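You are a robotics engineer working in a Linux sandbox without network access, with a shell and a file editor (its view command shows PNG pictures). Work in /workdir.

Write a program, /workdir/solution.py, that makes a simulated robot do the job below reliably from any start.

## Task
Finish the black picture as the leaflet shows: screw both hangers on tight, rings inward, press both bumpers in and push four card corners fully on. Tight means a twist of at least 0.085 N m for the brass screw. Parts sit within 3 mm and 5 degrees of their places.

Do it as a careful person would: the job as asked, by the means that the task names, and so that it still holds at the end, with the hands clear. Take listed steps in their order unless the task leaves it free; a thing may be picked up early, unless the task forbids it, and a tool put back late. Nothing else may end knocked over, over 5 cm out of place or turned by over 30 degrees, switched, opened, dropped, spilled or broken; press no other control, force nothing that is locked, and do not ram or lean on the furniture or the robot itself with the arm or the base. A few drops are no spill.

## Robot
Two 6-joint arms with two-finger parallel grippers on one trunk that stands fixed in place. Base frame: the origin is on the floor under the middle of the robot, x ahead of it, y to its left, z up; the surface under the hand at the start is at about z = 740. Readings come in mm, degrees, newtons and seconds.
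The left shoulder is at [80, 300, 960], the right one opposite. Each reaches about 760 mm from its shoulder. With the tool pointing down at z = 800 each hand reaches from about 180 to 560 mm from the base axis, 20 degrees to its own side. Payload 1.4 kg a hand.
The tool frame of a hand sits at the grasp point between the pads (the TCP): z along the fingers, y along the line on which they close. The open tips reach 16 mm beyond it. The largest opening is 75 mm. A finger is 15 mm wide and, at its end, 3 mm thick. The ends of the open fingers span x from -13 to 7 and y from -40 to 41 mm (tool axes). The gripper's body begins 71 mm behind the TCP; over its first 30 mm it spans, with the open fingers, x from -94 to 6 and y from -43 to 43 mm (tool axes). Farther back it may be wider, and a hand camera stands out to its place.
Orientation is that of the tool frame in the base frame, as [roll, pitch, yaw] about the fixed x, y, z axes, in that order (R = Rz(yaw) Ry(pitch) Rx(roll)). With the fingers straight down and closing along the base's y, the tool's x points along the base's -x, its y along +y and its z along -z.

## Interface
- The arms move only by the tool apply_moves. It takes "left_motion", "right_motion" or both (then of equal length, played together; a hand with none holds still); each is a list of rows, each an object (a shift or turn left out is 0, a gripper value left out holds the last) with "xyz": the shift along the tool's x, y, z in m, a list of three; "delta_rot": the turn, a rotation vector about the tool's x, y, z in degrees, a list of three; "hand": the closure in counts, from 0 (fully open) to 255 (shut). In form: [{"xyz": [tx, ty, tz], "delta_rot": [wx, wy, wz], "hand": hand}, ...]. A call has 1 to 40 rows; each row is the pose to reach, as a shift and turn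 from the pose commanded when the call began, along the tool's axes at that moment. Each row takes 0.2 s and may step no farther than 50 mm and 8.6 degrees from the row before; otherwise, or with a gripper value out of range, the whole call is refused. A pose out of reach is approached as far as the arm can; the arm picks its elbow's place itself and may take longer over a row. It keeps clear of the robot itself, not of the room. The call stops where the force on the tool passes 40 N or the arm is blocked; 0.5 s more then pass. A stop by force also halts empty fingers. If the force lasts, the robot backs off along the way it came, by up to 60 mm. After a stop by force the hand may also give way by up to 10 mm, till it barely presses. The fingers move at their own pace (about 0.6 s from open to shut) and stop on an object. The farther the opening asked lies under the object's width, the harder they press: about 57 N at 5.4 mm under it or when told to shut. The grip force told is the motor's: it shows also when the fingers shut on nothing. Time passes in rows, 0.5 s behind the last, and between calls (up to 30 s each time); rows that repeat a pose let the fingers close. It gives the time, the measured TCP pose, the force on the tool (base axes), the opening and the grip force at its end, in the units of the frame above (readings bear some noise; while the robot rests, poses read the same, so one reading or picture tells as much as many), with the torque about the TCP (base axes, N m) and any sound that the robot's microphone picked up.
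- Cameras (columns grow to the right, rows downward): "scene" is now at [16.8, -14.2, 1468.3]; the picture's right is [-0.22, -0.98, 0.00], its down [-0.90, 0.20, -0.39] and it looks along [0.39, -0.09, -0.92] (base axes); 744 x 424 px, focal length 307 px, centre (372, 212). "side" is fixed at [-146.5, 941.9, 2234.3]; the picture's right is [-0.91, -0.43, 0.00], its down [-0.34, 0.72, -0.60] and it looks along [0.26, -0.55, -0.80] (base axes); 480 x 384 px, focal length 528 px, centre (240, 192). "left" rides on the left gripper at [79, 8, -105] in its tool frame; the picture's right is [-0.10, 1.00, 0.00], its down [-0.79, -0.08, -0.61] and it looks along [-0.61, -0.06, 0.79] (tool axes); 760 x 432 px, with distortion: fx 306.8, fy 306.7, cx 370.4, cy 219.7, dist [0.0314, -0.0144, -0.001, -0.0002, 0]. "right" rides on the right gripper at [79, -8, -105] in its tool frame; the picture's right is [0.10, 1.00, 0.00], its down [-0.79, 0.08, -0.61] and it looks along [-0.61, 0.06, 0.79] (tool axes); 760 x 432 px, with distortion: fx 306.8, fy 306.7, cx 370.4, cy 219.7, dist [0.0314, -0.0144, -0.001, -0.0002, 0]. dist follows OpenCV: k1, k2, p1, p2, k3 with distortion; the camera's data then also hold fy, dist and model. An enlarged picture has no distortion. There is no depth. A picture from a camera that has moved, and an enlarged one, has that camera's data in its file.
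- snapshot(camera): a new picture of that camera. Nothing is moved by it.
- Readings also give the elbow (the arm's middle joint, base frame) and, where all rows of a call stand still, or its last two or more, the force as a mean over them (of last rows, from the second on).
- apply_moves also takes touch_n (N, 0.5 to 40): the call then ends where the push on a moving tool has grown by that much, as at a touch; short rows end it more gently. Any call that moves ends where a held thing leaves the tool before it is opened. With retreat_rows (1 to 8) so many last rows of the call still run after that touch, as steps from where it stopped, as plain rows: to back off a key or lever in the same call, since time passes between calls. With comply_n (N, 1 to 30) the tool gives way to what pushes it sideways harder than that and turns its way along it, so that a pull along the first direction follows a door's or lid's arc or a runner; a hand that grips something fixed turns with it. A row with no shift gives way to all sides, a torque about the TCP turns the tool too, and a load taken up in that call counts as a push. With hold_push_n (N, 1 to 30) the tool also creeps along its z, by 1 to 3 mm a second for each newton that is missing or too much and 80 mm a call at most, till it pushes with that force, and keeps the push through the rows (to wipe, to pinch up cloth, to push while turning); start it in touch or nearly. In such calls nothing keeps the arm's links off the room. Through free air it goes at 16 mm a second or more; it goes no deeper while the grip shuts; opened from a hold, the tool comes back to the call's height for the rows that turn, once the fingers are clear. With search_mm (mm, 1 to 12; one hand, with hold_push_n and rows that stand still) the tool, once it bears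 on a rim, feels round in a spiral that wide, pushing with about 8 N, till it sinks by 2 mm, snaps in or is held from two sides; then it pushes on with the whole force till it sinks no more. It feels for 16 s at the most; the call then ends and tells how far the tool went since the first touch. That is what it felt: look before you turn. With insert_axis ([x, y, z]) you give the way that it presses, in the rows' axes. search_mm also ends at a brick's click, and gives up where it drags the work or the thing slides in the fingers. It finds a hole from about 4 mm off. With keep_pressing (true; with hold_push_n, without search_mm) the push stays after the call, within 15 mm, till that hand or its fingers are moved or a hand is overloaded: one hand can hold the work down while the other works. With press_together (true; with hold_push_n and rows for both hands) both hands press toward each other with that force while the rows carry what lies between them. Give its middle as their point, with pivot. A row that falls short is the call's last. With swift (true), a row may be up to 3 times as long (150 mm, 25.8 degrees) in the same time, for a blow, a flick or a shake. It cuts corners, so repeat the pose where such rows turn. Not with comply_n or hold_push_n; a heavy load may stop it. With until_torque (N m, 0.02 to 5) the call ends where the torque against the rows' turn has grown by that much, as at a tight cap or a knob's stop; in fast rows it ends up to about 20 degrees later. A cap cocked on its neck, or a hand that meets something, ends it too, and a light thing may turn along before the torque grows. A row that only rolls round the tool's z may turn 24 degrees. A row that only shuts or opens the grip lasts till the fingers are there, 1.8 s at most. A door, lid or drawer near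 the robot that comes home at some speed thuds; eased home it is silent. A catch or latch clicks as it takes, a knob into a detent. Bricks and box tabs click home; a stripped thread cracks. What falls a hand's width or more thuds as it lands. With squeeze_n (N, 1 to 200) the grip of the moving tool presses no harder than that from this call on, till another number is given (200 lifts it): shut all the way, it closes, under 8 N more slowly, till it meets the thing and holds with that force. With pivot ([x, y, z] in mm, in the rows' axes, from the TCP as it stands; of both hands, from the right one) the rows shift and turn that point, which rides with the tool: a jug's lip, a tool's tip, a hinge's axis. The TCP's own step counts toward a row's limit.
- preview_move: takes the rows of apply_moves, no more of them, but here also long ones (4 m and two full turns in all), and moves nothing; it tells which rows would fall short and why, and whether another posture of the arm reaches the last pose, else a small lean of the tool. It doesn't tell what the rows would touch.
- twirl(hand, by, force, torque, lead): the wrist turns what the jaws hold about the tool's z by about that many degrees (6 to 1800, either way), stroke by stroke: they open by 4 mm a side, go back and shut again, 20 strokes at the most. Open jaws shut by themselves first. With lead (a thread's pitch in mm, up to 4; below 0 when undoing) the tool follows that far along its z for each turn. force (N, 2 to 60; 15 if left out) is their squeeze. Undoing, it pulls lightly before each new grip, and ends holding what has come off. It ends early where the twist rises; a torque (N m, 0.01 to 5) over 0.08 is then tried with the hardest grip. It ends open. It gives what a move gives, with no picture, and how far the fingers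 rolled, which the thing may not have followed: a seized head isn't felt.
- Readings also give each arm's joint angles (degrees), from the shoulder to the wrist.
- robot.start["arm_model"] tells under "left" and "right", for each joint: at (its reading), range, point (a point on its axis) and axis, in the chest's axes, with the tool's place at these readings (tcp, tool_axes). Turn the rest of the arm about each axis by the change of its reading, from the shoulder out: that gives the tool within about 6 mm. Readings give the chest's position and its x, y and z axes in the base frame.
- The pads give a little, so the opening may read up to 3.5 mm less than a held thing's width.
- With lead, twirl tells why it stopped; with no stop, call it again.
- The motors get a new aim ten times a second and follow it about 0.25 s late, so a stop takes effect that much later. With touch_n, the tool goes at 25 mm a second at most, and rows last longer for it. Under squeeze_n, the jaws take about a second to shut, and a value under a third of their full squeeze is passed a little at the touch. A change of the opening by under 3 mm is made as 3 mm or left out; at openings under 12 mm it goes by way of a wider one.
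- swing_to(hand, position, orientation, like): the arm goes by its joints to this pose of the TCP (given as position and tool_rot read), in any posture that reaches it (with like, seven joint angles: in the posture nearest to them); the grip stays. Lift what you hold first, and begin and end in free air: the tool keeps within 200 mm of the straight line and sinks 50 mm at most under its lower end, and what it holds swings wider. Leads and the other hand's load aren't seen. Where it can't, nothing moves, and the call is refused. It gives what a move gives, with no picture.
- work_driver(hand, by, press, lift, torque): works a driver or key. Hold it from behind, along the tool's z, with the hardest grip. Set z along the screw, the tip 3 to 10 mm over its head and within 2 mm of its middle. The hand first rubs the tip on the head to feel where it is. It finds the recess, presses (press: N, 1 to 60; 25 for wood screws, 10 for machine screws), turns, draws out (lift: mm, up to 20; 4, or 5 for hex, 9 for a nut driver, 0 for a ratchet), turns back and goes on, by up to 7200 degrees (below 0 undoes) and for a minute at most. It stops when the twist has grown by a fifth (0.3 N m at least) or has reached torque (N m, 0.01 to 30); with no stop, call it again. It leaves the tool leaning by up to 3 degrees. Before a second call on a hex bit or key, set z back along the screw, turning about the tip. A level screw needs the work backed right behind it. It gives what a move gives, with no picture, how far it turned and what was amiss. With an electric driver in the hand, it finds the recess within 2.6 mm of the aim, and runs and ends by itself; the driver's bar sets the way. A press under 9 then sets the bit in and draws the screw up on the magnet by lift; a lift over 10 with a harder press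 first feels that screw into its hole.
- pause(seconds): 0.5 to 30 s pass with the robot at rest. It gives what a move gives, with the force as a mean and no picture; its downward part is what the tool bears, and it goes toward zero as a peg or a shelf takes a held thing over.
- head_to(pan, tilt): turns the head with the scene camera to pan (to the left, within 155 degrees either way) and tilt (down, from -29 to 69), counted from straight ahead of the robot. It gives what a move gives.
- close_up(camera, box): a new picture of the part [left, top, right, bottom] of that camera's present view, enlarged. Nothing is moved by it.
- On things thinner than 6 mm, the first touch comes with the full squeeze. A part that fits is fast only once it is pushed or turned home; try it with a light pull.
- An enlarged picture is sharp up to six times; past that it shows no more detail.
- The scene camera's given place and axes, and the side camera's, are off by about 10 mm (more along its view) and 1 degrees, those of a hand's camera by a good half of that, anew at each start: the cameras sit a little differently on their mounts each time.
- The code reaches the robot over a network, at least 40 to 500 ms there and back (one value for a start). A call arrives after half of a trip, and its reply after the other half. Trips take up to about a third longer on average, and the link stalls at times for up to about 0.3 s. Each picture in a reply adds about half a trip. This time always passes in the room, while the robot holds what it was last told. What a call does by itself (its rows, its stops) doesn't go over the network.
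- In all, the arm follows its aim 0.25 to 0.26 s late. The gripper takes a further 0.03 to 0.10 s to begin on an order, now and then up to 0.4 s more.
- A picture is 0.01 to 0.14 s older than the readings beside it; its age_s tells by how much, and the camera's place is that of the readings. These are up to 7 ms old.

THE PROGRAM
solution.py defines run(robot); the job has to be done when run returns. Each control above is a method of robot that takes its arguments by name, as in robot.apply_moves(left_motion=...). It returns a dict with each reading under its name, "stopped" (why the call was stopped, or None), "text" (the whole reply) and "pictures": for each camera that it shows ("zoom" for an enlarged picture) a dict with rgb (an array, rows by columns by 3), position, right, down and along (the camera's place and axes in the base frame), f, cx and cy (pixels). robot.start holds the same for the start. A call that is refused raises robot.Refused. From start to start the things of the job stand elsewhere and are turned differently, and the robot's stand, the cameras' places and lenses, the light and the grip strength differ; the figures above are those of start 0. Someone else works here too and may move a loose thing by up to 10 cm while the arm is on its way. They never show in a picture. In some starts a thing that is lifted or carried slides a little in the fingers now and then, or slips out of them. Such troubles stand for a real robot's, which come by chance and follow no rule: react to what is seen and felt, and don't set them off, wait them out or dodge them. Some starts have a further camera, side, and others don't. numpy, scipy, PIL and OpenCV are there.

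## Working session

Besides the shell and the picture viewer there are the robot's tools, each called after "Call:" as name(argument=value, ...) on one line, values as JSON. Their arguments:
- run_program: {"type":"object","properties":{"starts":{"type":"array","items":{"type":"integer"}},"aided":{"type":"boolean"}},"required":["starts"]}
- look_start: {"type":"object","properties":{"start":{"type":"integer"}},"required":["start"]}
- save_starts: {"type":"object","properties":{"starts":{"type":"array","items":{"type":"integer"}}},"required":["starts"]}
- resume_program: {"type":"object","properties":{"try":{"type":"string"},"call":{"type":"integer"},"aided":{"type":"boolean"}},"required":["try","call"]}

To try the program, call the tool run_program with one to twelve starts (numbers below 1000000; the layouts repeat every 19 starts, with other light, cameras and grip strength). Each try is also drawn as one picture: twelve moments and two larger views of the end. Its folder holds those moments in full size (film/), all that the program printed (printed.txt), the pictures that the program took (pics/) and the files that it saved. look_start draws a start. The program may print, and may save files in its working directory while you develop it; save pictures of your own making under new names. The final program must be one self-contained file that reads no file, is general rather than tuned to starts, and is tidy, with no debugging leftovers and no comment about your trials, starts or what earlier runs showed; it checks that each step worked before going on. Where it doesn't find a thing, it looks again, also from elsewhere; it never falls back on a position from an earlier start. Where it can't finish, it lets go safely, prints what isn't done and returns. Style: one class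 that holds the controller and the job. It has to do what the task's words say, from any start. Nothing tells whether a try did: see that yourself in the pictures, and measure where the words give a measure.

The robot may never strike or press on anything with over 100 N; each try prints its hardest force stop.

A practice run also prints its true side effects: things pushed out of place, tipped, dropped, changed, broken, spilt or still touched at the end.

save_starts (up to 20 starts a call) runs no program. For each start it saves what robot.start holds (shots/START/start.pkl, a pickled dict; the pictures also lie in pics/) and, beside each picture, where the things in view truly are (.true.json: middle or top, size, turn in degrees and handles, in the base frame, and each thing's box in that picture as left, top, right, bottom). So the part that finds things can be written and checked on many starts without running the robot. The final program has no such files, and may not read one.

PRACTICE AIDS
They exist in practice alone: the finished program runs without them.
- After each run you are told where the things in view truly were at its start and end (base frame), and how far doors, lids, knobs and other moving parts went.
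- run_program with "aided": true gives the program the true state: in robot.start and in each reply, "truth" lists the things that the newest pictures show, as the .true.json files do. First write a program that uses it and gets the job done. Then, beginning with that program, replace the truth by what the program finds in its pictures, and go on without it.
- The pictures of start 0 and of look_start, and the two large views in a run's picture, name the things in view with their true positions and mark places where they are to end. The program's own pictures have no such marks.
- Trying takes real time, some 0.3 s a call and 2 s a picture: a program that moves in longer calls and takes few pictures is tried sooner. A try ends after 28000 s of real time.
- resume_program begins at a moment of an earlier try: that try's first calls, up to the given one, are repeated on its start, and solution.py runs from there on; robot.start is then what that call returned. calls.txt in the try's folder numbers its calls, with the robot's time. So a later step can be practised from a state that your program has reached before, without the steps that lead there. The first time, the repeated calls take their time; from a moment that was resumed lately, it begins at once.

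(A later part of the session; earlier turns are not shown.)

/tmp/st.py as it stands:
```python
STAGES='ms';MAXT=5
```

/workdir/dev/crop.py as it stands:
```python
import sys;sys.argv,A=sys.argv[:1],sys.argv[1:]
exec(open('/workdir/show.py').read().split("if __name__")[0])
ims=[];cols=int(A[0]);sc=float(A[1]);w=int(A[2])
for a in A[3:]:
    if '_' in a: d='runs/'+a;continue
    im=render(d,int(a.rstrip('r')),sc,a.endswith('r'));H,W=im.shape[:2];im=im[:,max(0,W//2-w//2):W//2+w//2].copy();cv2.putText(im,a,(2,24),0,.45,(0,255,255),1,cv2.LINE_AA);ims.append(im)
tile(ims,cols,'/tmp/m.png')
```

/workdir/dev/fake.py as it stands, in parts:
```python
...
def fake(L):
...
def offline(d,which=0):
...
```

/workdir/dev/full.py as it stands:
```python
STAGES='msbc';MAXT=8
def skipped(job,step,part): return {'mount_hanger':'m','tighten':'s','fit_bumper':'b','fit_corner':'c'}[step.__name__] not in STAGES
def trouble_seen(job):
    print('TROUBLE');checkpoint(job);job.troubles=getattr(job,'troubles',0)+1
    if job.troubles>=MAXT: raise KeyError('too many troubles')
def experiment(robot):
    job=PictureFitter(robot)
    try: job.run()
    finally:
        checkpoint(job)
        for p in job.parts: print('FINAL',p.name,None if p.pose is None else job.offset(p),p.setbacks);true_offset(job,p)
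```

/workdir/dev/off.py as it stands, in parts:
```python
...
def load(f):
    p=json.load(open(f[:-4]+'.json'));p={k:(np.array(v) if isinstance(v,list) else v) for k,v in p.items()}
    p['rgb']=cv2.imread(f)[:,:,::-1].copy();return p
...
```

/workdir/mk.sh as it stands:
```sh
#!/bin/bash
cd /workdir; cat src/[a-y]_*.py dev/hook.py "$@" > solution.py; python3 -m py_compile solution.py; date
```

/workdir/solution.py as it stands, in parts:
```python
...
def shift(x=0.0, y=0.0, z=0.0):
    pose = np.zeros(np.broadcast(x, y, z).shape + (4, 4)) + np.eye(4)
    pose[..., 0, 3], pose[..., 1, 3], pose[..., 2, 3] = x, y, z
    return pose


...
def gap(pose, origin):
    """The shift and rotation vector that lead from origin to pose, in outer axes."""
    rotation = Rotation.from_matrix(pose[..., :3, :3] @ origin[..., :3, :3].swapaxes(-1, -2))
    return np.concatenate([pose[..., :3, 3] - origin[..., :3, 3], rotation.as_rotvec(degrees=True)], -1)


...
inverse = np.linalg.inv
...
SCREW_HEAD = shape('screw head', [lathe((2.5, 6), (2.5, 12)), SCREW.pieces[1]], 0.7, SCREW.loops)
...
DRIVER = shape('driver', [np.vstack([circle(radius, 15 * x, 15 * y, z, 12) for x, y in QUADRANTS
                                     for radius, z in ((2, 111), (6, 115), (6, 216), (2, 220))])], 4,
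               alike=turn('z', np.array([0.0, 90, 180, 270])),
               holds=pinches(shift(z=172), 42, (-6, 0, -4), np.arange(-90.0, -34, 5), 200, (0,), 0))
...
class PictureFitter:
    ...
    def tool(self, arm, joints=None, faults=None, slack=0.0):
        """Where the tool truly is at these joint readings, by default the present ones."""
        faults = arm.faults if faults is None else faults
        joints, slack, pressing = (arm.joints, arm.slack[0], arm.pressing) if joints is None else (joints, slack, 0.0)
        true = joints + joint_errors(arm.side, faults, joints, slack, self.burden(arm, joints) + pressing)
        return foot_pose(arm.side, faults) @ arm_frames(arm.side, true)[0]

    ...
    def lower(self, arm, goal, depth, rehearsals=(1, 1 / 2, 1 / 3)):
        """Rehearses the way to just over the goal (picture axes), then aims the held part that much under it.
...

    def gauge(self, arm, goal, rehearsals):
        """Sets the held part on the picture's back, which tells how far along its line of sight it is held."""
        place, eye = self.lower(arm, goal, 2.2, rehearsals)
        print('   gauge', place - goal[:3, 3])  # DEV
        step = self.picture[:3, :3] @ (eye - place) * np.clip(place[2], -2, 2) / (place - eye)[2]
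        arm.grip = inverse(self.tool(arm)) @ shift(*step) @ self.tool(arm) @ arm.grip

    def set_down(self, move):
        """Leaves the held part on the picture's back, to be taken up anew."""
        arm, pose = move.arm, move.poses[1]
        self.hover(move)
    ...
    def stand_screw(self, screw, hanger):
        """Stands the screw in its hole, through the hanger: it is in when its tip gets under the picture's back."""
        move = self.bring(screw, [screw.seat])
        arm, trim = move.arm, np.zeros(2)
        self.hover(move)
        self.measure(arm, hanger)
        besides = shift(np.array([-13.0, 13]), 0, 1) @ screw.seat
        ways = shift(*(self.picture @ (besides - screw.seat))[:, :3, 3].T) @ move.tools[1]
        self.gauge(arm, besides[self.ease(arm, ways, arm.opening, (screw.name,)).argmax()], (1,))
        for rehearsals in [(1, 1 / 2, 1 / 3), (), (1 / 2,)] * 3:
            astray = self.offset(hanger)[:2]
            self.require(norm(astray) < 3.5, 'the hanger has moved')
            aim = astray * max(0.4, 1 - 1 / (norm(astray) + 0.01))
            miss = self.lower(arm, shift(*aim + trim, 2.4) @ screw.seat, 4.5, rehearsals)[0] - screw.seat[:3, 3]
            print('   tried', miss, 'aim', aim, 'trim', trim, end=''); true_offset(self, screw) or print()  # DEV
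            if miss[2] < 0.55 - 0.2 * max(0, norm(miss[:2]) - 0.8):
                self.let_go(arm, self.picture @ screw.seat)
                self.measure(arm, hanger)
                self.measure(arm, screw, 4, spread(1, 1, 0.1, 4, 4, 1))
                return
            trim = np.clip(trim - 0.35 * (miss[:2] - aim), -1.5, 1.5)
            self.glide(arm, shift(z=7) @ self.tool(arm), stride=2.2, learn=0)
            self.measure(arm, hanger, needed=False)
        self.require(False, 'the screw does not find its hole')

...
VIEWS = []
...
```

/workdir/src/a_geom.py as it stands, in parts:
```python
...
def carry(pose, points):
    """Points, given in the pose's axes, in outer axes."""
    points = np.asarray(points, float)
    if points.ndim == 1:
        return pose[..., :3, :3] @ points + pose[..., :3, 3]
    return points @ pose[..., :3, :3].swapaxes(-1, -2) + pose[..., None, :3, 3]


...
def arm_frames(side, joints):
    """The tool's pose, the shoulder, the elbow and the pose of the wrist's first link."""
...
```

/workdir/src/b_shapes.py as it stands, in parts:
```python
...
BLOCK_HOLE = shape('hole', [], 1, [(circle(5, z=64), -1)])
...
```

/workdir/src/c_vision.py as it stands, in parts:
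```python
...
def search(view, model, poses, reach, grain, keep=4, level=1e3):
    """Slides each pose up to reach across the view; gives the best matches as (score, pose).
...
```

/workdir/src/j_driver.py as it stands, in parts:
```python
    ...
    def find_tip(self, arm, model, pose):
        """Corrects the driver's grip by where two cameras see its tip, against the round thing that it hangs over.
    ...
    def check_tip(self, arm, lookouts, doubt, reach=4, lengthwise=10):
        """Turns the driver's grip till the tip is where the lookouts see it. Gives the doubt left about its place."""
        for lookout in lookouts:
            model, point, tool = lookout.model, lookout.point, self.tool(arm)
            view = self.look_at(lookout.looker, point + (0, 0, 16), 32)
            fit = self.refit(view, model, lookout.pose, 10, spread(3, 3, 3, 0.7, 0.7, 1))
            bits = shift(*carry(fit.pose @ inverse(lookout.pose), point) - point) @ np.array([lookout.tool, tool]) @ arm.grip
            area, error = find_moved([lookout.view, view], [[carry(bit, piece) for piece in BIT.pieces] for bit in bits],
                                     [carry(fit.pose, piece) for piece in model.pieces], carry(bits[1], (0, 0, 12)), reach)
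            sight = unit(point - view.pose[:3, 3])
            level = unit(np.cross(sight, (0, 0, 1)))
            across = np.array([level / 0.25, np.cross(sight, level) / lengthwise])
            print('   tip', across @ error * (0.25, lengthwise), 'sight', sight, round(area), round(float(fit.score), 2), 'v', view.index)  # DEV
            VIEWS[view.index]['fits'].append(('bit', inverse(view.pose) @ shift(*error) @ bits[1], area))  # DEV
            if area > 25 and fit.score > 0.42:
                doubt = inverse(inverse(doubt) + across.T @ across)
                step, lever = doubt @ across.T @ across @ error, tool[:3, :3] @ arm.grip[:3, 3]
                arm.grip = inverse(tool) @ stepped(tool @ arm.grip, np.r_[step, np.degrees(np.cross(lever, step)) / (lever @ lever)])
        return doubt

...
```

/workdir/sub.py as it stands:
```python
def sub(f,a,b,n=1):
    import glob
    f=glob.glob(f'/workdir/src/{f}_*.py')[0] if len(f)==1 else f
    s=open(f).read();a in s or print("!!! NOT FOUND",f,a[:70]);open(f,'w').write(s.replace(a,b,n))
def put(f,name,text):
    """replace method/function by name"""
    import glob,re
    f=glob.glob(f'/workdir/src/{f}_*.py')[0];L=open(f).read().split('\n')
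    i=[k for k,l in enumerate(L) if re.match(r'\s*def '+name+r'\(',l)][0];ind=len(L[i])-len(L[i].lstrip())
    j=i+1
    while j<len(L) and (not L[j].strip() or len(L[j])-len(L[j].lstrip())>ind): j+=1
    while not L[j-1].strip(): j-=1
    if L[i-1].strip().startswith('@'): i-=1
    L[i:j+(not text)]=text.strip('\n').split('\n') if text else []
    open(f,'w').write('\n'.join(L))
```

```bash
cd /workdir; python3 dev/crop.py 5 0.7 360 040_start17 38 39 44 53 54 55 56 59 62 63; grep -n "right screw" runs/040_start6/out.txt | sed 's/  */ /g' | cut -c1-140 | sed -n 1,40p
```

```text
234:STEP mount_hanger right screw # 280 621.6
274:move right screw right 9 0.0 0.69 # 353 756.5
275: first right screw [ 1.87 -3.78 1.29 -0.2 0.48 0.64] 0.78 v 190
276: see right screw [-1.01 0.79 0.03 0.34 0.06 0.88] 0.11 1.0 v 191
277:right screw: the screw is not where it was
282:STEP mount_hanger right screw # 360 772.2
283:move right screw right 9 80.0 0.35 relay # 360 772.2
284: first right screw [ 1.93 -3.36 0.32 0.14 0.03 -2.18] 0.75 v 194
285: see right screw [ 0.39 -0.09 0.13 -0.55 0.45 0.04] 0.61 1.0 v 195
286: see right screw [-0.05 -0.56 0.14 -1.02 0.81 0.13] 0.62 1.0 v 196
287:right screw: the fingers do not get to the screw
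291: review right screw [-2.89 4.61 -0.01 -0.01 0. -6.64] 0.78 1.0 v 198
292:STEP mount_hanger right screw # 373 797.3
293:move right screw right 9 80.0 0.37 relay # 373 797.3
294: first right screw [ 2.05 -4.13 0.53 -0.82 0.73 -0.46] 0.77 v 199
295: see right screw [-0.64 -1.17 1.3 -0.94 1. -0.05] 0.77 1.0 v 200
296: see right screw [-0.32 -0.64 1.72 -0.27 0.48 0.04] 0.77 1.0 v 201
300:move right screw right 9 50.0 0.15 # 397 840.3
301: first right screw [-0.62 -0.17 0.64 2.11 1.04 -2.55] 0.81 v 204
302: see right screw [-0.08 0.89 0.57 0.61 0.06 0.06] 0.8 1.0 v 205
303: see right screw [-0.41 0.6 0.29 0.09 -0.06 -0.07] 0.86 1.0 v 206
332: see right screw [-1.12 -0.01 0.01 -1.13 0.75 -0.02] 0.71 1.0 v 224
333: OFFSET right screw [-1.12 -0. 0.01 -1.13 0.75 -0. ] TRUE [-1.75 0.25 0. ] yaw -66.0 tilt 0
378:STEP tighten right screw # 481 997.9
438:FINAL right screw [ 0. -0. -9.45 0. 0. 0. ] 2
```

View /tmp/m.png

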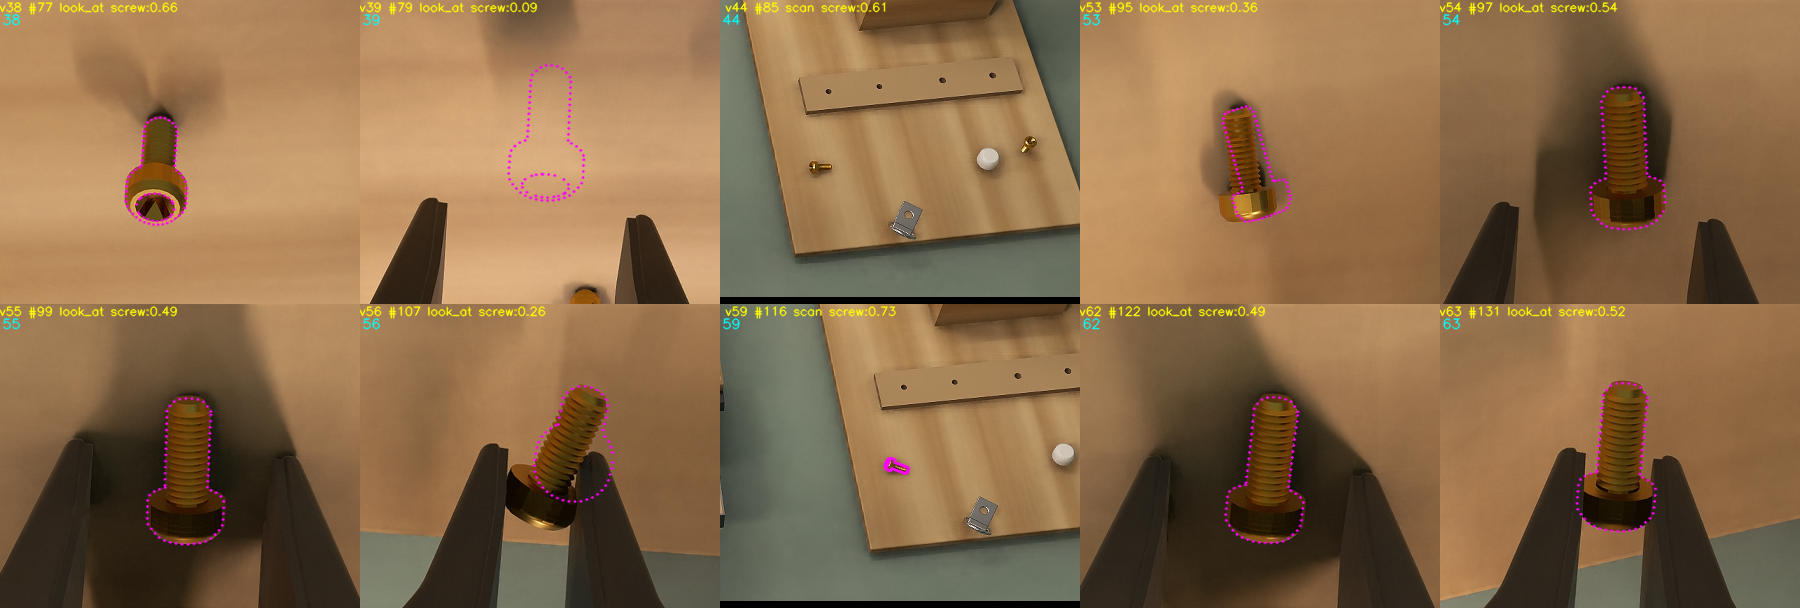

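```bash
cd /workdir; grep -h "spot screw" runs/040_start17/out.txt | head -3; grep -h "spot screw" runs/040_start6/out.txt;  grep -H -B1 "is not where it was" runs/0[23]*/out.txt | sed 's/  */ /g' | cut -c1-150 | grep -v "^--" | grep -v "not where"; python3 dev/crop.py 4 0.7 460 040_start6 190 191 193 194
```

```text
   spot screw [ 363.78 -357.2   750.  ] 1.0 0.76 v 5
   spot screw [ 364.83 -265.03  750.1 ] 1.0 0.76 v 5
   spot screw [ 361.46 -207.74  752.46] 0.18 0.55 v 44
   spot screw [ 355.67 -542.78  739.95] 1.0 0.59 v 5
   spot screw [ 375.75 -370.25  750.28] 1.0 0.72 v 5
   spot screw [ 355.73 -542.84  739.94] 1.0 0.59 v 6
   spot screw [ 355.61 -542.74  739.94] 1.0 0.61 v 7
   spot screw [ 375.72 -370.62  750.27] 1.0 0.7 v 115
   spot screw [ 328.16 -580.06  742.3 ] 0.18 0.73 v 193
runs/033_start17/out.txt- see right screw [ -8.48 -13.25 -0.2 0.02 -0.04 0.2 ] 0.12 1.0 v 98
runs/033_start17/out.txt- see right hanger [ 1.53 8.4 -0.09 -0.05 -0.12 7.49] 0.36 0.4 v 140
runs/033_start17/out.txt- see left bumper [-3. 0.64 0. 0. -0.04 0.45] 0.15 0.52 v 153
runs/033_start17/out.txt- first left bumper [ -2.42 -31.05 -0.07 -0.06 0.1 158.02] 0.42 v 170
runs/033_start17/out.txt- first right bumper [ -15.45 -27.76 0.22 0.03 0.33 -160.89] 0.37 v 182
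runs/033_start17/out.txt- first right bumper 0.0 v 203
runs/033_start17/out.txt- picture [-0.77 0.12 0.26 0. 0.02 -0.08] 0.2 0.56 v 234
runs/033_start17/out.txt- picture [ 0.1 -0.42 0.01 -0. -0. -0.06] 0.08 0.11 v 252
runs/033_start17/out.txt- first upper right corner [ 14.16 6.01 -0.31 -0.42 0.51 -22.58] 0.39 v 278
runs/033_start17/out.txt- first upper right corner [ -2.71 26.23 -0.04 -0.41 -0.94 134.21] 0.06 v 296
runs/033_start17/out.txt- first lower left corner [-33.82 -27.76 0.51 -0.68 0.26 -77.59] 0.35 v 314
runs/033_start17/out.txt- picture [-0.02 0.62 0.01 0. -0. 0.08] 0.07 0.15 v 332
runs/033_start17/out.txt- picture [0. 0. 0. 0. 0. 0.] 0.0 0.0 v 360
runs/033_start17/out.txt- picture [0. 0. 0. 0. 0. 0.] 0.0 0.0 v 378
runs/034_start12/out.txt- see left bumper [-0.3 -0.1 0.02 0.23 0.09 0.04] 0.29 1.0 v 34
runs/034_start12/out.txt- picture [-0.28 1.46 0.27 0. -0.01 0.14] 0.25 0.3 v 144
runs/034_start12/out.txt- picture [0. 0. 0. 0. 0. 0.] 0.0 0.0 v 176
runs/034_start12/out.txt- picture [-0.11 0.31 0.04 -0.01 -0.02 0.16] 0.43 0.28 v 186
runs/034_start2/out.txt- see left bumper [-1.32 -0.26 1.4 0.17 -0.09 9.14] 0.28 1.0 v 27
runs/034_start2/out.txt- see left bumper [-0.64 -0.39 0.91 0.04 -0.13 1.24] 0.25 1.0 v 33
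runs/034_start2/out.txt- picture [ 0. -0.48 0.02 -0. -0. -0.18] 0.3 0.08 v 89
runs/034_start2/out.txt- picture [-0.09 -0.11 -0. 0. -0. -0.13] 0.28 0.08 v 98
runs/034_start2/out.txt- picture [-2.15 0.28 -0.06 0. -0.02 -0.36] 0.34 0.55 v 115
runs/034_start2/out.txt- see lower left corner [ -6.83 5.4 -0.01 0.01 -0.4 -18.93] 0.2 0.84 v 123
runs/034_start4/out.txt- first left hanger 0.0 v 31
runs/034_start4/out.txt- see right screw [ 3.61 0.52 0. -0.43 -0.33 0.01] 0.21 0.23 v 72
runs/034_start8/out.txt- see right hanger [ 0.78 -1.41 0. -0.06 -0.04 2.72] 0.4 0.76 v 97
runs/035_start0/out.txt- see left bumper [-1.22 -2.78 -0.9 -0.34 0.79 0.08] 0.35 1.0 v 50
runs/035_start17/out.txt- see right screw [-1.63 4.39 0.04 -0.96 -0.02 -0.01] 0.37 0.63 v 115
runs/035_start8/out.txt- see right hanger [-4.22 -1.18 -0. 0.01 0.01 -8.13] 0.4 0.81 v 126
runs/035_start8/out.txt- see right hanger [ 1.34 -4.95 -0.01 -0. -0.02 1.19] 0.3 0.84 v 143
```

View /tmp/m.png

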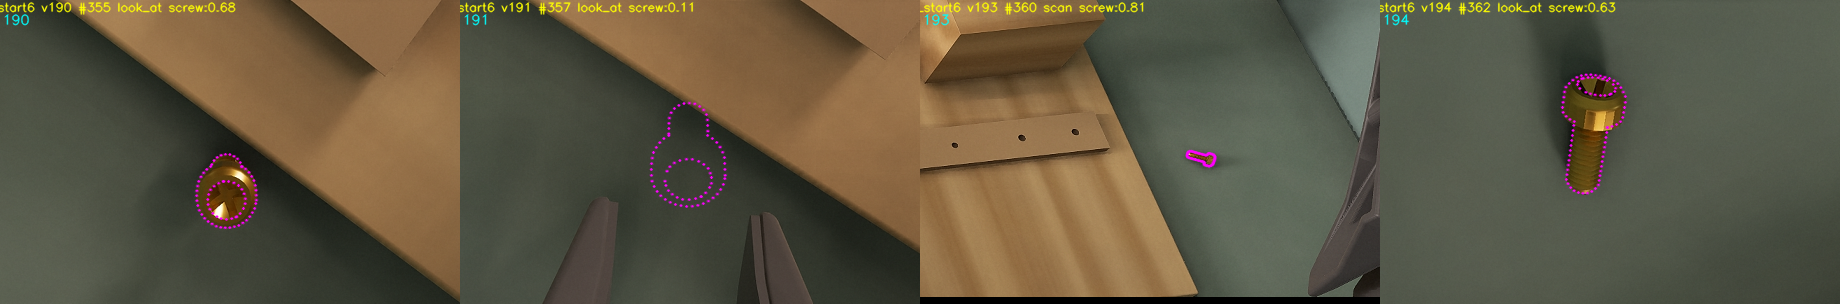

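```bash
cd /workdir; cat > /tmp/e.py <<'E'
exec(open('/workdir/sub.py').read())
sub('k',"trim = np.clip(trim - 0.35 * (miss[:2] - aim), -1.5, 1.5)","trim = np.clip(trim - 0.55 * (miss[:2] - aim), -4, 4)")
put('h','gauge','''    def gauge(self, arm, goal, rehearsals):
        """Sets the held part on the picture's back, which tells how far along its line of sight it is held."""
        for rehearsals in (rehearsals, (), ()):
            place, eye = self.lower(arm, goal, 2.2, rehearsals)
            print('   gauge', place - goal[:3, 3])  # DEV
            step = self.picture[:3, :3] @ (eye - place) * np.clip(place[2], -2, 2) / (place - eye)[2]
            arm.grip = inverse(self.tool(arm)) @ shift(*step) @ self.tool(arm) @ arm.grip
            if -1.1 < place[2] < 2.2:
                return
''')
E
python3 /tmp/e.py; echo "STAGES='msbc';MAXT=7" > /tmp/st.py; ./mk.sh dev/full.py /tmp/st.py; python3 -m pyflakes solution.py | head; cat > /tmp/t.py <<'E'
exec(open('/workdir/dev/fake.py').read())
job,get=offline('040_start8',317);arm=[a for a in job.arms if a.held][0];arm.held.model=DRIVER
for f in sorted(glob.glob('runs/040*/state_*.pkl'))[::4]:
    S=pickle.load(open(f,'rb'));print(gap(S['driver'].pose,S['block'].pose)[:3])
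seq=iter([123,125,124,126]);VIEWS+= [dict(fits=[]) for _ in range(1200)]
job.look_at=lambda *a: get(next(seq));job.glide=lambda *a,**k: True;job.watch=lambda *a:True
sc=[p for p in job.parts if p.name=='right screw'][0]
print(len(job.find_tip(arm,SCREW_HEAD,job.picture@sc.seat)))
seq=iter([123,125,124,126,124,126,124,126]);print(len(job.find_tip(arm,BLOCK_HOLE,job.driver.pose)))
E
python3 /tmp/t.py
```

```text
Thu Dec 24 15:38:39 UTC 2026
[ 1.22 -0.37  4.97]
[ 0.17 -0.53  5.17]
[ 0.17 -0.53  5.17]
[ 1.23 -0.43  5.02]
[ 1.14 -0.66  5.18]
   tip [-2.95 -7.66] sight [ 0.57 -0.29 -0.77] 129 0.7 v 1125
   tip [-8.02  1.11] sight [-0.01 -0.91 -0.42] 137 0.72 v 1126
2
   tip [0.21 2.65] sight [ 0.53 -0.52 -0.67] 184 0.0 v 1125
   tip [-2.04 -3.44] sight [ 0.08 -0.96 -0.26] 140 0.75 v 1126
   tip [-0.09 -0.27] sight [ 0.08 -0.96 -0.26] 139 0.75 v 1126
1
python3.13: No module named pyflakes
```

```bash
cd /workdir; sed -i 's/if area > 25 and fit.score > 0.42:/if area > 25 and fit.score * fit.seen > 0.42:/' src/j_driver.py; ./mk.sh dev/full.py /tmp/st.py
```

```text
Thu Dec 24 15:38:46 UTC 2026
```

Call:
run_program(starts=[8,39,40,41], aided=true)

```text
start 8: the program ran to its end; ended at 882 s after 531 calls; force stops 0; side effects: none; picture: runs/041_start8/film.png
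truly, at the start (base frame, mm): corner protector middle [373.0, 185.0, 754.0], turned -175.0 degrees; corner protector middle [381.0, 86.0, 754.0], turned -175.0 degrees; corner protector middle [497.0, 95.0, 754.0], turned -175.0 degrees; corner protector middle [489.0, 195.0, 754.0], turned -175.0 degrees; strap hanger middle [407.0, -506.0, 762.0], turned -89.0 degrees; strap hanger middle [323.0, -533.0, 762.0], turned 88.0 degrees; brass screw middle [541.0, -400.0, 759.0], turned 52.0 degrees; wall bumper middle [469.0, -516.0, 759.0], turned -103.0 degrees; brass screw middle [302.0, -425.0, 748.0], turned 78.0 degrees; wall bumper middle [569.0, -406.0, 759.0], turned -101.0 degrees; electric cross screwdriver middle [530.0, -510.0, 910.0], turned -90.0 degrees; hanger board middle [445.0, -481.0, 748.0], turned -90.0 degrees; black picture frame middle [450.0, -166.0, 813.0], turned -90.0 degrees; corner board middle [435.0, 140.0, 745.0], turned -85.0 degrees; tool block middle [530.0, -511.0, 786.0], turned -90.0 degrees; picture cradle middle [450.0, -166.0, 777.0], turned -90.0 degrees
truly, at the end (base frame, mm): corner protector middle [373.0, 185.0, 754.0], turned -175.0 degrees; corner protector middle [381.0, 86.0, 754.0], turned -175.0 degrees; corner protector middle [350.0, -237.0, 838.0], turned 151.0 degrees; corner protector middle [489.0, 195.0, 754.0], turned -175.0 degrees; strap hanger middle [499.0, -103.0, 843.0], turned -94.0 degrees; strap hanger middle [486.0, -254.0, 843.0], turned 86.0 degrees; brass screw middle [500.0, -93.0, 829.0], turned 84.0 degrees; wall bumper middle [351.0, -137.0, 826.0], turned -77.0 degrees; brass screw middle [487.0, -263.0, 829.0], turned 69.0 degrees; wall bumper middle [347.0, -197.0, 826.0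], turned 112.0 degrees; electric cross screwdriver middle [526.0, -511.0, 910.0], turned -90.0 degrees; hanger board middle [445.0, -481.0, 748.0], turned -90.0 degrees; way bar (green end pushed in: it drives in; red: o middle [522.0, -511.0, 859.0], slid to 5.0 (shut -5.0, open 5.0)
truly, parts that move: way bar (green end pushed in: it drives in; red: o slides from -5 (shut) to 5 (open) mm: 5 at the start, 5 to 5 on the way, 5 at the end; electric cross screwdriver shaft turns from 0 (shut) to 360 (open) degrees: -0 at the start, -4579.8 to -0 on the way, -4579.8 at the end
EXC

start 39: the program ran to its end; ended at 256 s after 181 calls; force stops 0; side effects: none; picture: runs/041_start39/film.png
truly, at the start (base frame, mm): corner protector middle [418.0, 298.0, 754.0], turned 178.0 degrees; corner protector middle [415.0, 198.0, 754.0], turned 178.0 degrees; corner protector middle [531.0, 194.0, 754.0], turned 178.0 degrees; corner protector middle [534.0, 294.0, 754.0], turned 178.0 degrees; strap hanger middle [349.0, -331.0, 751.0], turned -7.0 degrees; strap hanger middle [432.0, -417.0, 762.0], turned -158.0 degrees; brass screw middle [555.0, -303.0, 759.0], turned 163.0 degrees; wall bumper middle [483.0, -404.0, 759.0], turned 84.0 degrees; brass screw middle [394.0, -350.0, 759.0], turned -105.0 degrees; wall bumper middle [590.0, -248.0, 748.0], turned -48.0 degrees; black picture frame middle [500.0, -66.0, 813.0], turned -90.0 degrees; corner board middle [475.0, 246.0, 745.0], turned -92.0 degrees; electric cross screwdriver middle [572.0, -413.0, 910.0], turned -96.0 degrees; way bar (green end pushed in: it drives in; red: o middle [567.0, -413.0, 859.0], slid to 5.0 (shut -5.0, open 5.0); picture cradle middle [500.0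, -66.0, 777.0], turned -90.0 degrees; hanger board middle [491.0, -375.0, 748.0], turned -96.0 degrees
truly, at the end (base frame, mm): corner protector middle [418.0, 298.0, 754.0], turned 178.0 degrees; corner protector middle [415.0, 198.0, 754.0], turned 178.0 degrees; corner protector middle [531.0, 194.0, 754.0], turned 178.0 degrees; corner protector middle [534.0, 294.0, 754.0], turned 178.0 degrees; strap hanger middle [349.0, -331.0, 751.0], turned -7.0 degrees; strap hanger middle [654.0, -112.0, 848.0], turned 58.0 degrees; brass screw middle [555.0, -303.0, 759.0], turned 163.0 degrees; wall bumper middle [483.0, -404.0, 759.0], turned 84.0 degrees; brass screw middle [393.0, -352.0, 754.0], turned -94.0 degrees; wall bumper middle [590.0, -248.0, 748.0], turned -48.0 degrees; electric cross screwdriver middle [572.0, -413.0, 910.0], turned -96.0 degrees; hanger board middle [491.0, -375.0, 748.0], turned -96.0 degrees
truly, parts that move: way bar (green end pushed in: it drives in; red: o slides from -5 (shut) to 5 (open) mm: 5 at the start, 5 to 5 on the way, 5 at the end; electric cross screwdriver shaft turns from 0 (shut) to 360 (open) degrees: -0 at the start, -0 to -0 on the way, -0 at the end
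EXC

start 40: the program ran to its end; ended at 823 s after 504 calls; force stops 0; side effects: none; picture: runs/041_start40/film.png
truly, at the start (base frame, mm): corner protector middle [499.0, 293.0, 754.0], turned -179.0 degrees; corner protector middle [500.0, 193.0, 754.0], turned -179.0 degrees; corner protector middle [616.0, 194.0, 754.0], turned -179.0 degrees; corner protector middle [615.0, 294.0, 754.0], turned -179.0 degrees; strap hanger middle [380.0, -379.0, 751.0], turned 19.0 degrees; strap hanger middle [447.0, -436.0, 762.0], turned -5.0 degrees; brass screw middle [570.0, -290.0, 759.0], turned -49.0 degrees; brass screw middle [436.0, -372.0, 759.0], turned -175.0 degrees; wall bumper middle [465.0, -298.0, 759.0], turned 70.0 degrees; electric cross screwdriver middle [615.0, -417.0, 910.0], turned -91.0 degrees; black picture frame middle [550.0, -66.0, 813.0], turned -90.0 degrees; hanger board middle [531.0, -387.0, 748.0], turned -91.0 degrees; picture cradle middle [550.0, -66.0, 777.0], turned -90.0 degrees; corner board middle [557.0, 243.0, 745.0], turned -89.0 degrees; tool block middle [615.0, -418.0, 786.0], turned -91.0 degrees
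truly, at the end (base frame, mm): corner protector middle [499.0, 293.0, 754.0], turned -179.0 degrees; corner protector middle [500.0, 193.0, 754.0], turned -179.0 degrees; corner protector middle [616.0, 194.0, 754.0], turned -179.0 degrees; corner protector middle [615.0, 294.0, 754.0], turned -179.0 degrees; strap hanger middle [544.0, -143.0, 835.0], turned 90.0 degrees; strap hanger middle [544.0, 8.0, 835.0], turned -91.0 degrees; brass screw middle [544.0, 17.0, 831.0], turned 9.0 degrees; wall bumper middle [555.0, -379.0, 759.0], turned 170.0 degrees; brass screw middle [464.0, -63.0, 827.0], turned 154.0 degrees; wall bumper middle [465.0, -298.0, 759.0], turned 70.0 degrees
truly, parts that move: way bar (green end pushed in: it drives in; red: o slides from -5 (shut) to 5 (open) mm: 5 at the start, 5 to 5 on the way, 5 at the end; electric cross screwdriver shaft turns from 0 (shut) to 360 (open) degrees: -0 at the start, -0 to -0 on the way, -0 at the end
EXC

start 41: the program ran to its end; ended at 1117 s after 728 calls; force stops 0; side effects: hang bumper0 is still touched; picture: runs/041_start41/film.png
truly, at the start (base frame, mm): corner protector middle [481.0, 405.0, 754.0], turned -178.0 degrees; corner protector middle [485.0, 305.0, 754.0], turned -178.0 degrees; corner protector middle [601.0, 309.0, 754.0], turned -178.0 degrees; corner protector middle [597.0, 409.0, 754.0], turned -178.0 degrees; strap hanger middle [392.0, -227.0, 751.0], turned 1.0 degrees; strap hanger middle [486.0, -323.0, 762.0], turned 127.0 degrees; brass screw middle [455.0, -203.0, 759.0], turned 160.0 degrees; wall bumper middle [406.0, -262.0, 748.0], turned 10.0 degrees; brass screw middle [413.0, -301.0, 748.0], turned 65.0 degrees; wall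 bumper middle [441.0, -419.0, 748.0], turned -169.0 degrees; black picture frame middle [550.0, 34.0, 813.0], turned -90.0 degrees; electric cross screwdriver middle [630.0, -310.0, 910.0], turned -90.0 degrees; hanger board middle [545.0, -281.0, 748.0], turned -90.0 degrees; picture cradle middle [550.0, 34.0, 777.0], turned -90.0 degrees; corner board middle [541.0, 357.0, 745.0], turned -88.0 degrees; tool block middle [630.0, -311.0, 786.0], turned -90.0 degrees
truly, at the end (base frame, mm): corner protector middle [481.0, 405.0, 754.0], turned -178.0 degrees; corner protector middle [485.0, 305.0, 754.0], turned -178.0 degrees; corner protector middle [601.0, 309.0, 754.0], turned -178.0 degrees; corner protector middle [597.0, 409.0, 754.0], turned -178.0 degrees; strap hanger middle [541.0, -44.0, 835.0], turned 88.0 degrees; strap hanger middle [544.0, 108.0, 835.0], turned -93.0 degrees; brass screw middle [545.0, 117.0, 821.0], turned -38.0 degrees; wall bumper middle [401.0, 65.0, 832.0], turned 56.0 degrees; brass screw middle [541.0, -53.0, 821.0], turned 70.0 degrees; wall bumper middle [441.0, -419.0, 748.0], turned -169.0 degrees; black picture frame middle [508.0, 33.0, 813.0], turned -91.0 degrees; picture cradle middle [508.0, 33.0, 777.0], turned -90.0 degrees; corner board middle [541.0, 357.0, 745.0], turned -88.0 degrees; hanger board middle [545.0, -281.0, 748.0], turned -90.0 degrees; electric cross screwdriver middle [628.0, -309.0, 910.0], turned -88.0 degrees; tool block middle [630.0, -311.0, 786.0], turned -90.0 degrees
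truly, parts that move: electric cross screwdriver shaft turns from 0 (shut) to 360 (open) degrees: -0 at the start, -4492.4 to 0.2 on the way, -4492.4 at the end; way bar (green end pushed in: it drives in; red: o slides from -5 (shut) to 5 (open) mm: 5 at the start, 5 to 5 on the way, 5 at the end
EXC
```

```bash
cd /workdir; for s in 8 39 40 41; do echo "== $s"; grep -nE "^STEP|^[a-z ]+: |Error" runs/041_start$s/out.txt | cut -c1-110; done
```

```text
== 8
25:STEP draw_picture cradle # 47 98.3
26:STEP mount_hanger left screw # 47 98.3
105:STEP mount_hanger right screw # 131 223.2
175:STEP tighten left screw # 227 360.2
215:STEP tighten right screw # 273 451.2
257:STEP fit_bumper left bumper # 319 542.3
310:STEP fit_bumper right bumper # 384 649.8
371:STEP fit_corner upper left corner # 459 773.4
390:upper left corner: row 2 steps farther than a row can; nothing moved
395:upper left corner: the picture is not seen to lie level
400:upper left corner: the picture is not seen to lie level
405:upper left corner: the picture is not seen to lie level
410:upper left corner: the picture is not seen to lie level
415:upper left corner: the picture is not seen to lie level
420:upper right corner: the picture is not seen to lie level
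452:    raise RuntimeError(trouble)
453:RuntimeError: the picture is not seen to lie level
459:    try: experiment(spy)
462:    try: job.run()
471:    if job.troubles>=MAXT: raise KeyError('too many troubles')
473:KeyError: 'too many troubles'
== 39
21:STEP draw_picture cradle # 39 83.0
27:STEP mount_hanger left screw # 67 118.8
114:left screw: the hanger has moved
120:left screw: the picture is not seen to lie level
125:left screw: the picture is not seen to lie level
130:left screw: the picture is not seen to lie level
135:left screw: the picture is not seen to lie level
140:left screw: the picture is not seen to lie level
145:right screw: the picture is not seen to lie level
177:    raise RuntimeError(trouble)
178:RuntimeError: the picture is not seen to lie level
184:    try: experiment(spy)
187:    try: job.run()
196:    if job.troubles>=MAXT: raise KeyError('too many troubles')
198:KeyError: 'too many troubles'
== 40
27:STEP draw_picture cradle # 42 107.5
33:STEP mount_hanger left screw # 73 155.0
147:left screw: the hanger has moved
153:STEP mount_hanger left screw # 225 398.5
305:STEP mount_hanger right screw # 463 753.7
331:right screw: no screw is found that a hand can take to its place
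336:STEP mount_hanger right screw # 500 814.3
337:right screw: no screw is found that a hand can take to its place
341:STEP mount_hanger right screw # 501 814.3
342:right screw: no screw is found that a hand can take to its place
346:STEP mount_hanger right screw # 502 814.3
347:right screw: no screw is found that a hand can take to its place
351:STEP mount_hanger right screw # 503 814.3
352:right screw: no screw is found that a hand can take to its place
356:STEP mount_hanger right screw # 504 814.3
357:right screw: no screw is found that a hand can take to its place
395:    raise RuntimeError(trouble)
396:RuntimeError: no screw is found that a hand can take to its place
402:    try: experiment(spy)
405:    try: job.run()
414:    if job.troubles>=MAXT: raise KeyError('too many troubles')
416:KeyError: 'too many troubles'
== 41
23:STEP draw_picture cradle # 45 112.4
29:STEP mount_hanger left screw # 79 152.6
65:left screw: the screw is not where it was
72:STEP mount_hanger left screw # 142 233.2
90:left screw: the screw is not where it was
95:STEP mount_hanger left screw # 180 301.9
138:STEP mount_hanger right screw # 222 351.2
152:right screw: the fingers do not get to the hanger
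157:STEP mount_hanger right screw # 261 410.8
223:STEP tighten left screw # 334 497.2
264:STEP tighten right screw # 376 574.9
307:STEP fit_bumper left bumper # 428 667.7
371:left bumper: the bumper's stem does not go in
377:STEP fit_bumper left bumper # 506 778.6
441:left bumper: the bumper's stem does not go in
447:STEP fit_bumper left bumper # 581 888.1
511:left bumper: the bumper's stem does not go in
517:STEP fit_bumper left bumper # 660 1022.7
581:left bumper: the bumper's stem does not go in
615:    raise RuntimeError(trouble)
616:RuntimeError: the bumper's stem does not go in
622:    try: experiment(spy)
625:    try: job.run()
634:    if job.troubles>=MAXT: raise KeyError('too many troubles')
636:KeyError: 'too many troubles'
```

View /workdir/runs/041_start39/film.png

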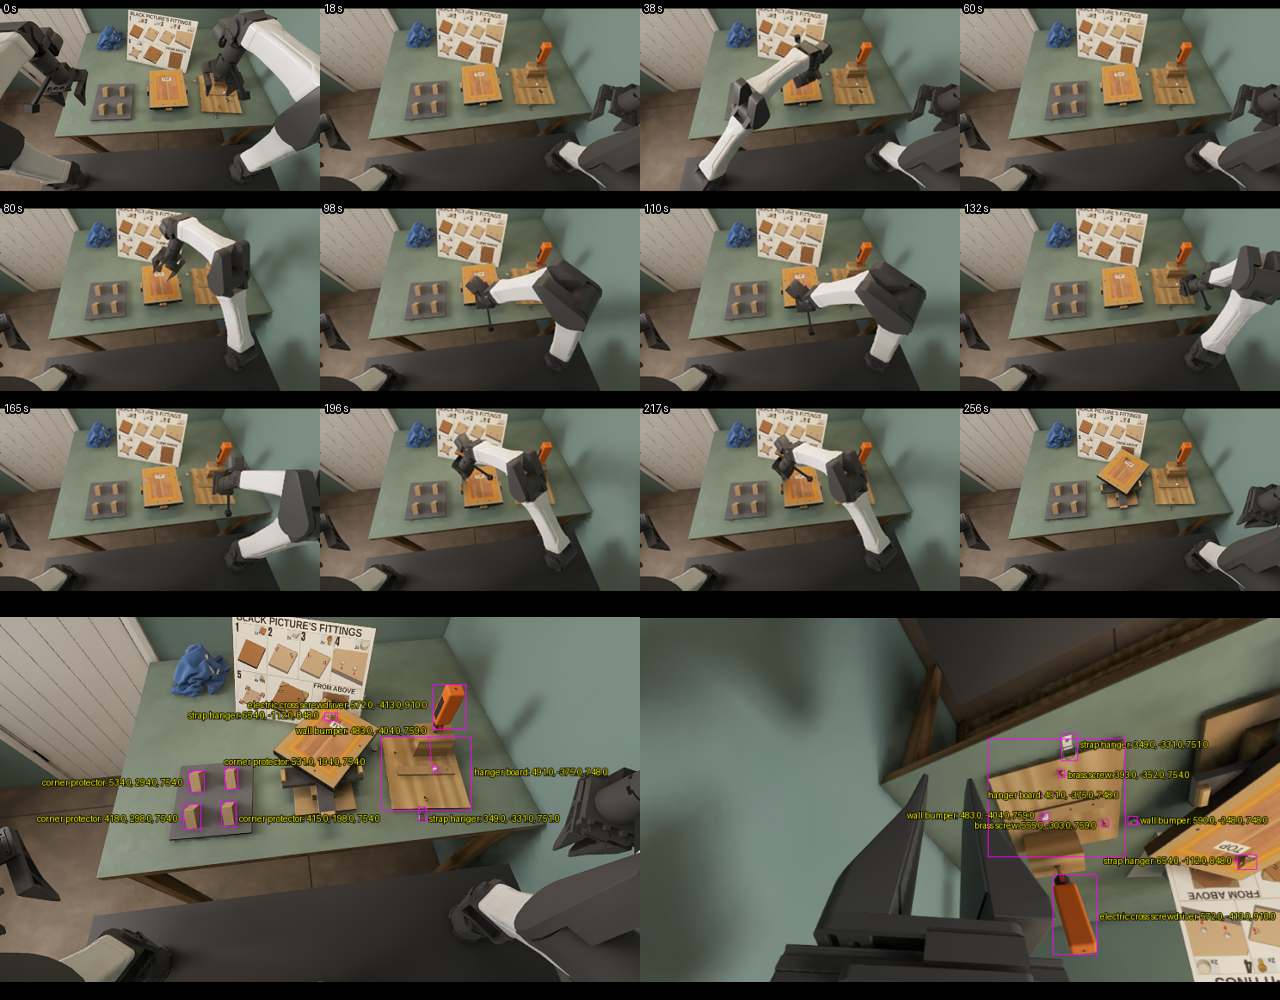

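```bash
cd /workdir; ./lg 041_start39 48 122 all | cut -c1-140; echo; ./lg 041_start8 371 396 all | cut -c1-200
```

```text
picture [-0.7 0.1 0.6 0 0 -0.1] 0.79 0.37 v 37
see left hanger [0.4 0.3 0 0 0 0.1] 0.58 1.0 v 38
OFFSET left hanger [0.4 0.3 0 0 0 0.1] TRUE [-0.8 0.8 -0.3] yaw -90.0 tilt 0
51:move left screw right 9 -30.0 1.07 # 101 159.8
first left screw [0.5 -2.1 1.9 -0.2 -0.6 2.1] 0.85 v 39
see left screw [-0.9 0.4 0.3 0.1 0 0.6] 0.8 1.0 v 40
see left screw [-0.9 0.1 0.2 0.2 0.1 2.2] 0.64 1.0 v 41
pinch 0.84 2 w 8.1 [-0.9 0.1 -0.6 -0.2 0.1 0.1]
held [-0.5 -0.2 -0.4 1.4 0.3 0] 0.65 0.65 0.81 8.1 v 42
held [0.1 0 -0.1 0.3 -0.1 0] 0.62 0.62 0.81 8.1 v 43
picture [-0.5 1.5 0.1 0 0 0] 0.86 0.3 v 44
see left hanger [-0.3 -0.2 0 0.1 0 -0.6] 0.58 1.0 v 45
OFFSET left hanger [0 0.1 0 0.1 0 -0.5] TRUE [-0.8 0.8 -0.3] yaw -90.0 tilt 0
picture [-0.5 1.5 0.1 0 0 0] 0.86 0.3 v 46
swoop [1.9 -0.3 2.8] # 117
picture [-0.3 1.2 0.1 0 0 -0.1] 0.72 0.27 v 47
swoop [0.8 -1 0.2] # 119
held [0 0 0 -0.1 -0.1 0] 0.68 0.68 0.81 8.1 v 48
picture [-1.8 0.3 0.6 0.1 0 -0.1] 0.64 0.26 v 49
gauge [2.1 -0.1 -0.3]
picture [-1.8 0.3 0.6 0.1 0 -0.1] 0.64 0.26 v 50
swoop [0.4 -0.4 4] # 123
picture [-1.6 0.6 0.6 0 0 0] 0.78 0.26 v 51
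swoop [1.2 -1.1 3.5] # 125
picture [-1.5 0.6 0.6 0 0 -0.1] 0.81 0.26 v 52
swoop [0.8 -0.4 3.5] # 127
picture [0.9 2.4 -0.3 0 0 0] 0.81 0.26 v 53
swoop [2.5 -0.2 0.9] # 129
held [0.1 0 0 -0.2 0.1 0] 0.54 0.54 0.81 8.1 v 54
picture [-0.8 1.5 0.1 0 0 -0.2] 0.81 0.24 v 55
tried [4 0.7 2.7] aim [0 0] trim [0 0] TRUE [4.2 1.8 2] yaw -36.0 tilt 0
picture [-1.2 0.6 0.7 0 0 0] 0.84 0.26 v 56
see left hanger [0.3 0.3 0 0.2 0.1 0.7] 0.63 1.0 v 57
OFFSET left hanger [0.4 0.3 0 0.3 0 0.2] TRUE [-0.8 0.8 -0.3] yaw -90.0 tilt 0
picture [-0.2 1.4 0.2 0 0 0] 0.84 0.26 v 58
swoop [0.7 -0.9 -1.9] # 136
held [0 0.1 0 -0.2 -0.3 0] 0.56 0.56 0.82 8.1 v 59
picture [-0.3 1.3 0.2 0 0 0] 0.71 0.25 v 60
tried [-1.3 -1 0.5] aim [0.1 0.1] trim [-2.2 -0.4] TRUE [-0.8 -0.2 0] yaw -37.0 tilt 0
picture [2.9 3.7 0.3 0.1 -0.1 0.4] 0.74 0.26 v 61
see left hanger [-1.9 -0.9 0 0.1 0 2.3] 0.48 0.78 v 62
OFFSET left hanger [-1.6 -0.5 0 0.4 0 2.6] TRUE [-0.8 0.8 1.7] yaw -89.0 tilt 1
picture [1.6 2.6 0.7 0.1 -0.1 0.4] 0.72 0.26 v 63
swoop [-1.5 -2.8 -2.3] # 143
picture [-0.9 1.9 0.2 0 -0.1 0] 0.77 0.25 v 64
swoop [0.7 -1.6 -1.8] # 145
held [0.1 0 0.1 -0.1 -0.4 0] 0.57 0.57 0.82 8.1 v 65
picture [-0.7 1.3 0.1 0 0 0.2] 0.69 0.25 v 66
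tried [-1.3 -1.2 0.6] aim [-0.7 -0.2] trim [-1.4 0.2] TRUE [-0.8 -0.2 0] yaw -45.0 tilt 0
picture [3 4.3 0.4 0.1 -0.1 0.3] 0.61 0.26 v 67
see left hanger [-0.1 -0.6 0 0.1 -0.1 -1.2] 0.49 0.77 v 68
OFFSET left hanger [-1.7 -1.1 0 0.4 -0.1 1.4] TRUE [-0.8 0.8 1.7] yaw -89.0 tilt 1
picture [2.9 4.4 0.4 0 -0.1 0.4] 0.57 0.26 v 69
swoop [-3.1 -4.7 -1.7] # 152
picture [-0.2 1.4 0.2 0 0 0.3] 0.81 0.25 v 70
swoop [0.2 -1.4 -1] # 154
picture [-0.1 1.9 0.3 0.1 0 0.4] 0.7 0.26 v 71
swoop [0.1 -1.9 -1] # 156
picture [-0.1 1.9 0.3 0 0 0.3] 0.72 0.26 v 72
swoop [0 -1.6 -1.1] # 158
held [0.5 -0.1 0.4 -0.1 -0.9 0] 0.6 0.6 0.8 8.1 v 73
picture [1.1 2.7 -0.2 0 0 0.4] 0.73 0.26 v 74
tried [-3.1 -2.6 1.4] aim [-0.9 -0.6] trim [-1 0.8] TRUE [-0.8 -0.2 0] yaw -48.0 tilt 0
picture [-2.9 4.3 0.2 0 0 -0.2] 0.18 0.26 v 75
see left hanger [4 8 0 0 0 0] 0.54 0.81 v 76
OFFSET left hanger [2.4 6.8 0 0.5 -0.1 1.4] TRUE [-0.8 0.8 3.7] yaw -89.0 tilt 1
left screw: the hanger has moved
>> #164 heard: thud
track [0.3 -0.2 0 0 0 -0.1] 0.08 0.88 tilt 0.22 v 77
track [115.8 -33.8 0 0 0 -41.4] 0.19 0.69 tilt 0.31 v 78
left screw: the picture is not seen to lie level

371:STEP fit_corner upper left corner # 459 773.4
372:move upper left corner right 27 -30.0 0.57 relay # 459 773.4
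first upper left corner [-0.7 0.8 2.1 0.2 0.5 0.2] 0.97 v 216
see upper left corner [-0.1 -0.1 -0.4 -0.1 0.2 -0.1] 0.9 1.0 v 217
see upper left corner [-0.2 0.1 0.2 0 0.6 0.1] 0.86 1.0 v 218
pinch 0.75 4 w 25.2 [1.4 -0.1 1.7 0.3 0.2 0.3]
held [-0.3 -0.2 0.6 -0.1 0.1 0] 0.81 0.81 0.82 25.2 v 219
held [-0.1 0.1 0.8 0 -0.8 0] 0.83 0.83 0.81 25.2 v 220
379:move upper left corner right 52 -35.0 0.77 # 477 804.2
first upper left corner [-0.3 -12.1 1.7 -0.3 -1.9 -2.6] 0.71 v 221
see upper left corner [1.6 -1.9 -1.9 -0.2 0.3 0.2] 0.62 0.94 v 222
see upper left corner [1.1 -0.7 -0.6 0 0.4 0.2] 0.68 0.85 v 223
pinch 0.59 7 w 51.0 [-0.8 0.2 1.1 0.2 0.1 0.3]
held [-0.5 -0.1 0.3 0.1 0.8 0.8] 0.66 0.66 0.79 51.0 v 224
held [-0.2 -0.1 -0.1 0.1 0.4 0.4] 0.75 0.75 0.79 51.0 v 225
picture [0 0 0 0 0 0] 0.0 0.0 v 226
tilt 11 depth 19 err [4.2 0.8 5.6 0.7 -1.2 -0.1] F [-1.9 -0.2 0.2] w 51.0 # 510
TRUE [23.6 18.4 0] yaw -100.0 tilt 174
held [0.8 0.9 1.9 -0.6 -4.5 -0.6] 0.51 SLID 0.7 0.77 51.0 v 227
upper left corner: row 2 steps farther than a row can; nothing moved
track [0.2 -1.9 0 0 0 0.5] 0.11 0.67 tilt 0.29 v 228
track [8.7 -9.6 0 0 0 -3.4] 0.0 0.91 tilt 2.69 v 229
upper left corner: the picture is not seen to lie level
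```

```bash
cd /workdir; cat > dev/t47.py <<'E'
exec(open('/workdir/dev/fake.py').read())
import re
for d in sorted(glob.glob('runs/039*')+glob.glob('runs/04*')):
    V=pickle.load(open(d+'/views.pkl','rb'));MV=pickle.load(open(d+'/moves.pkl','rb'));L=open(d+'/out.txt').read().split('\n');out=[]
    for i,l in enumerate(L):
        if l.startswith('   tried') and 'picture' in L[i+1]:
            v=int(L[i-1].split()[-1]);m=[m for m in MV if m['call']>V[v]['call']][0]
            if m['by']!='glide':continue
            T=arm_frames(m['side'],np.array([m['j0'],m['j1']]))[0];dz=np.diff(carry(T,(0,0,22)),axis=0)[0]
            t=re.search(r'TRUE \[(.*?)\]',l);z=t and float(t[1].split()[2])
            out.append(f"{z}:{dz[2]:.1f}")
    print(d,' '.join(out))
E
python3 dev/t47.py; python3 dev/crop.py 2 1 760 041_start39 46 49 53 61
```

```text
runs/039_start17 
runs/039_start8 
runs/040_start17 2.0:6.8
runs/040_start6 2.0:6.1 2.0:6.0 2.0:5.9 2.0:5.5 2.0:6.0 2.0:5.1 2.0:4.9 2.0:4.6 2.0:5.5
runs/040_start7 2.0:10.4 1.0:6.8 0.0:6.1
runs/040_start8 
runs/041_start39 2.0:7.6 0.0:1.9 0.0:2.3 0.0:4.0
runs/041_start40 2.0:8.7 2.0:8.4 2.0:8.1 2.0:7.0 2.0:6.9 2.0:8.9 2.0:7.1
runs/041_start41 2.0:6.2 2.0:5.4
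runs/041_start8 2.0:6.6
```

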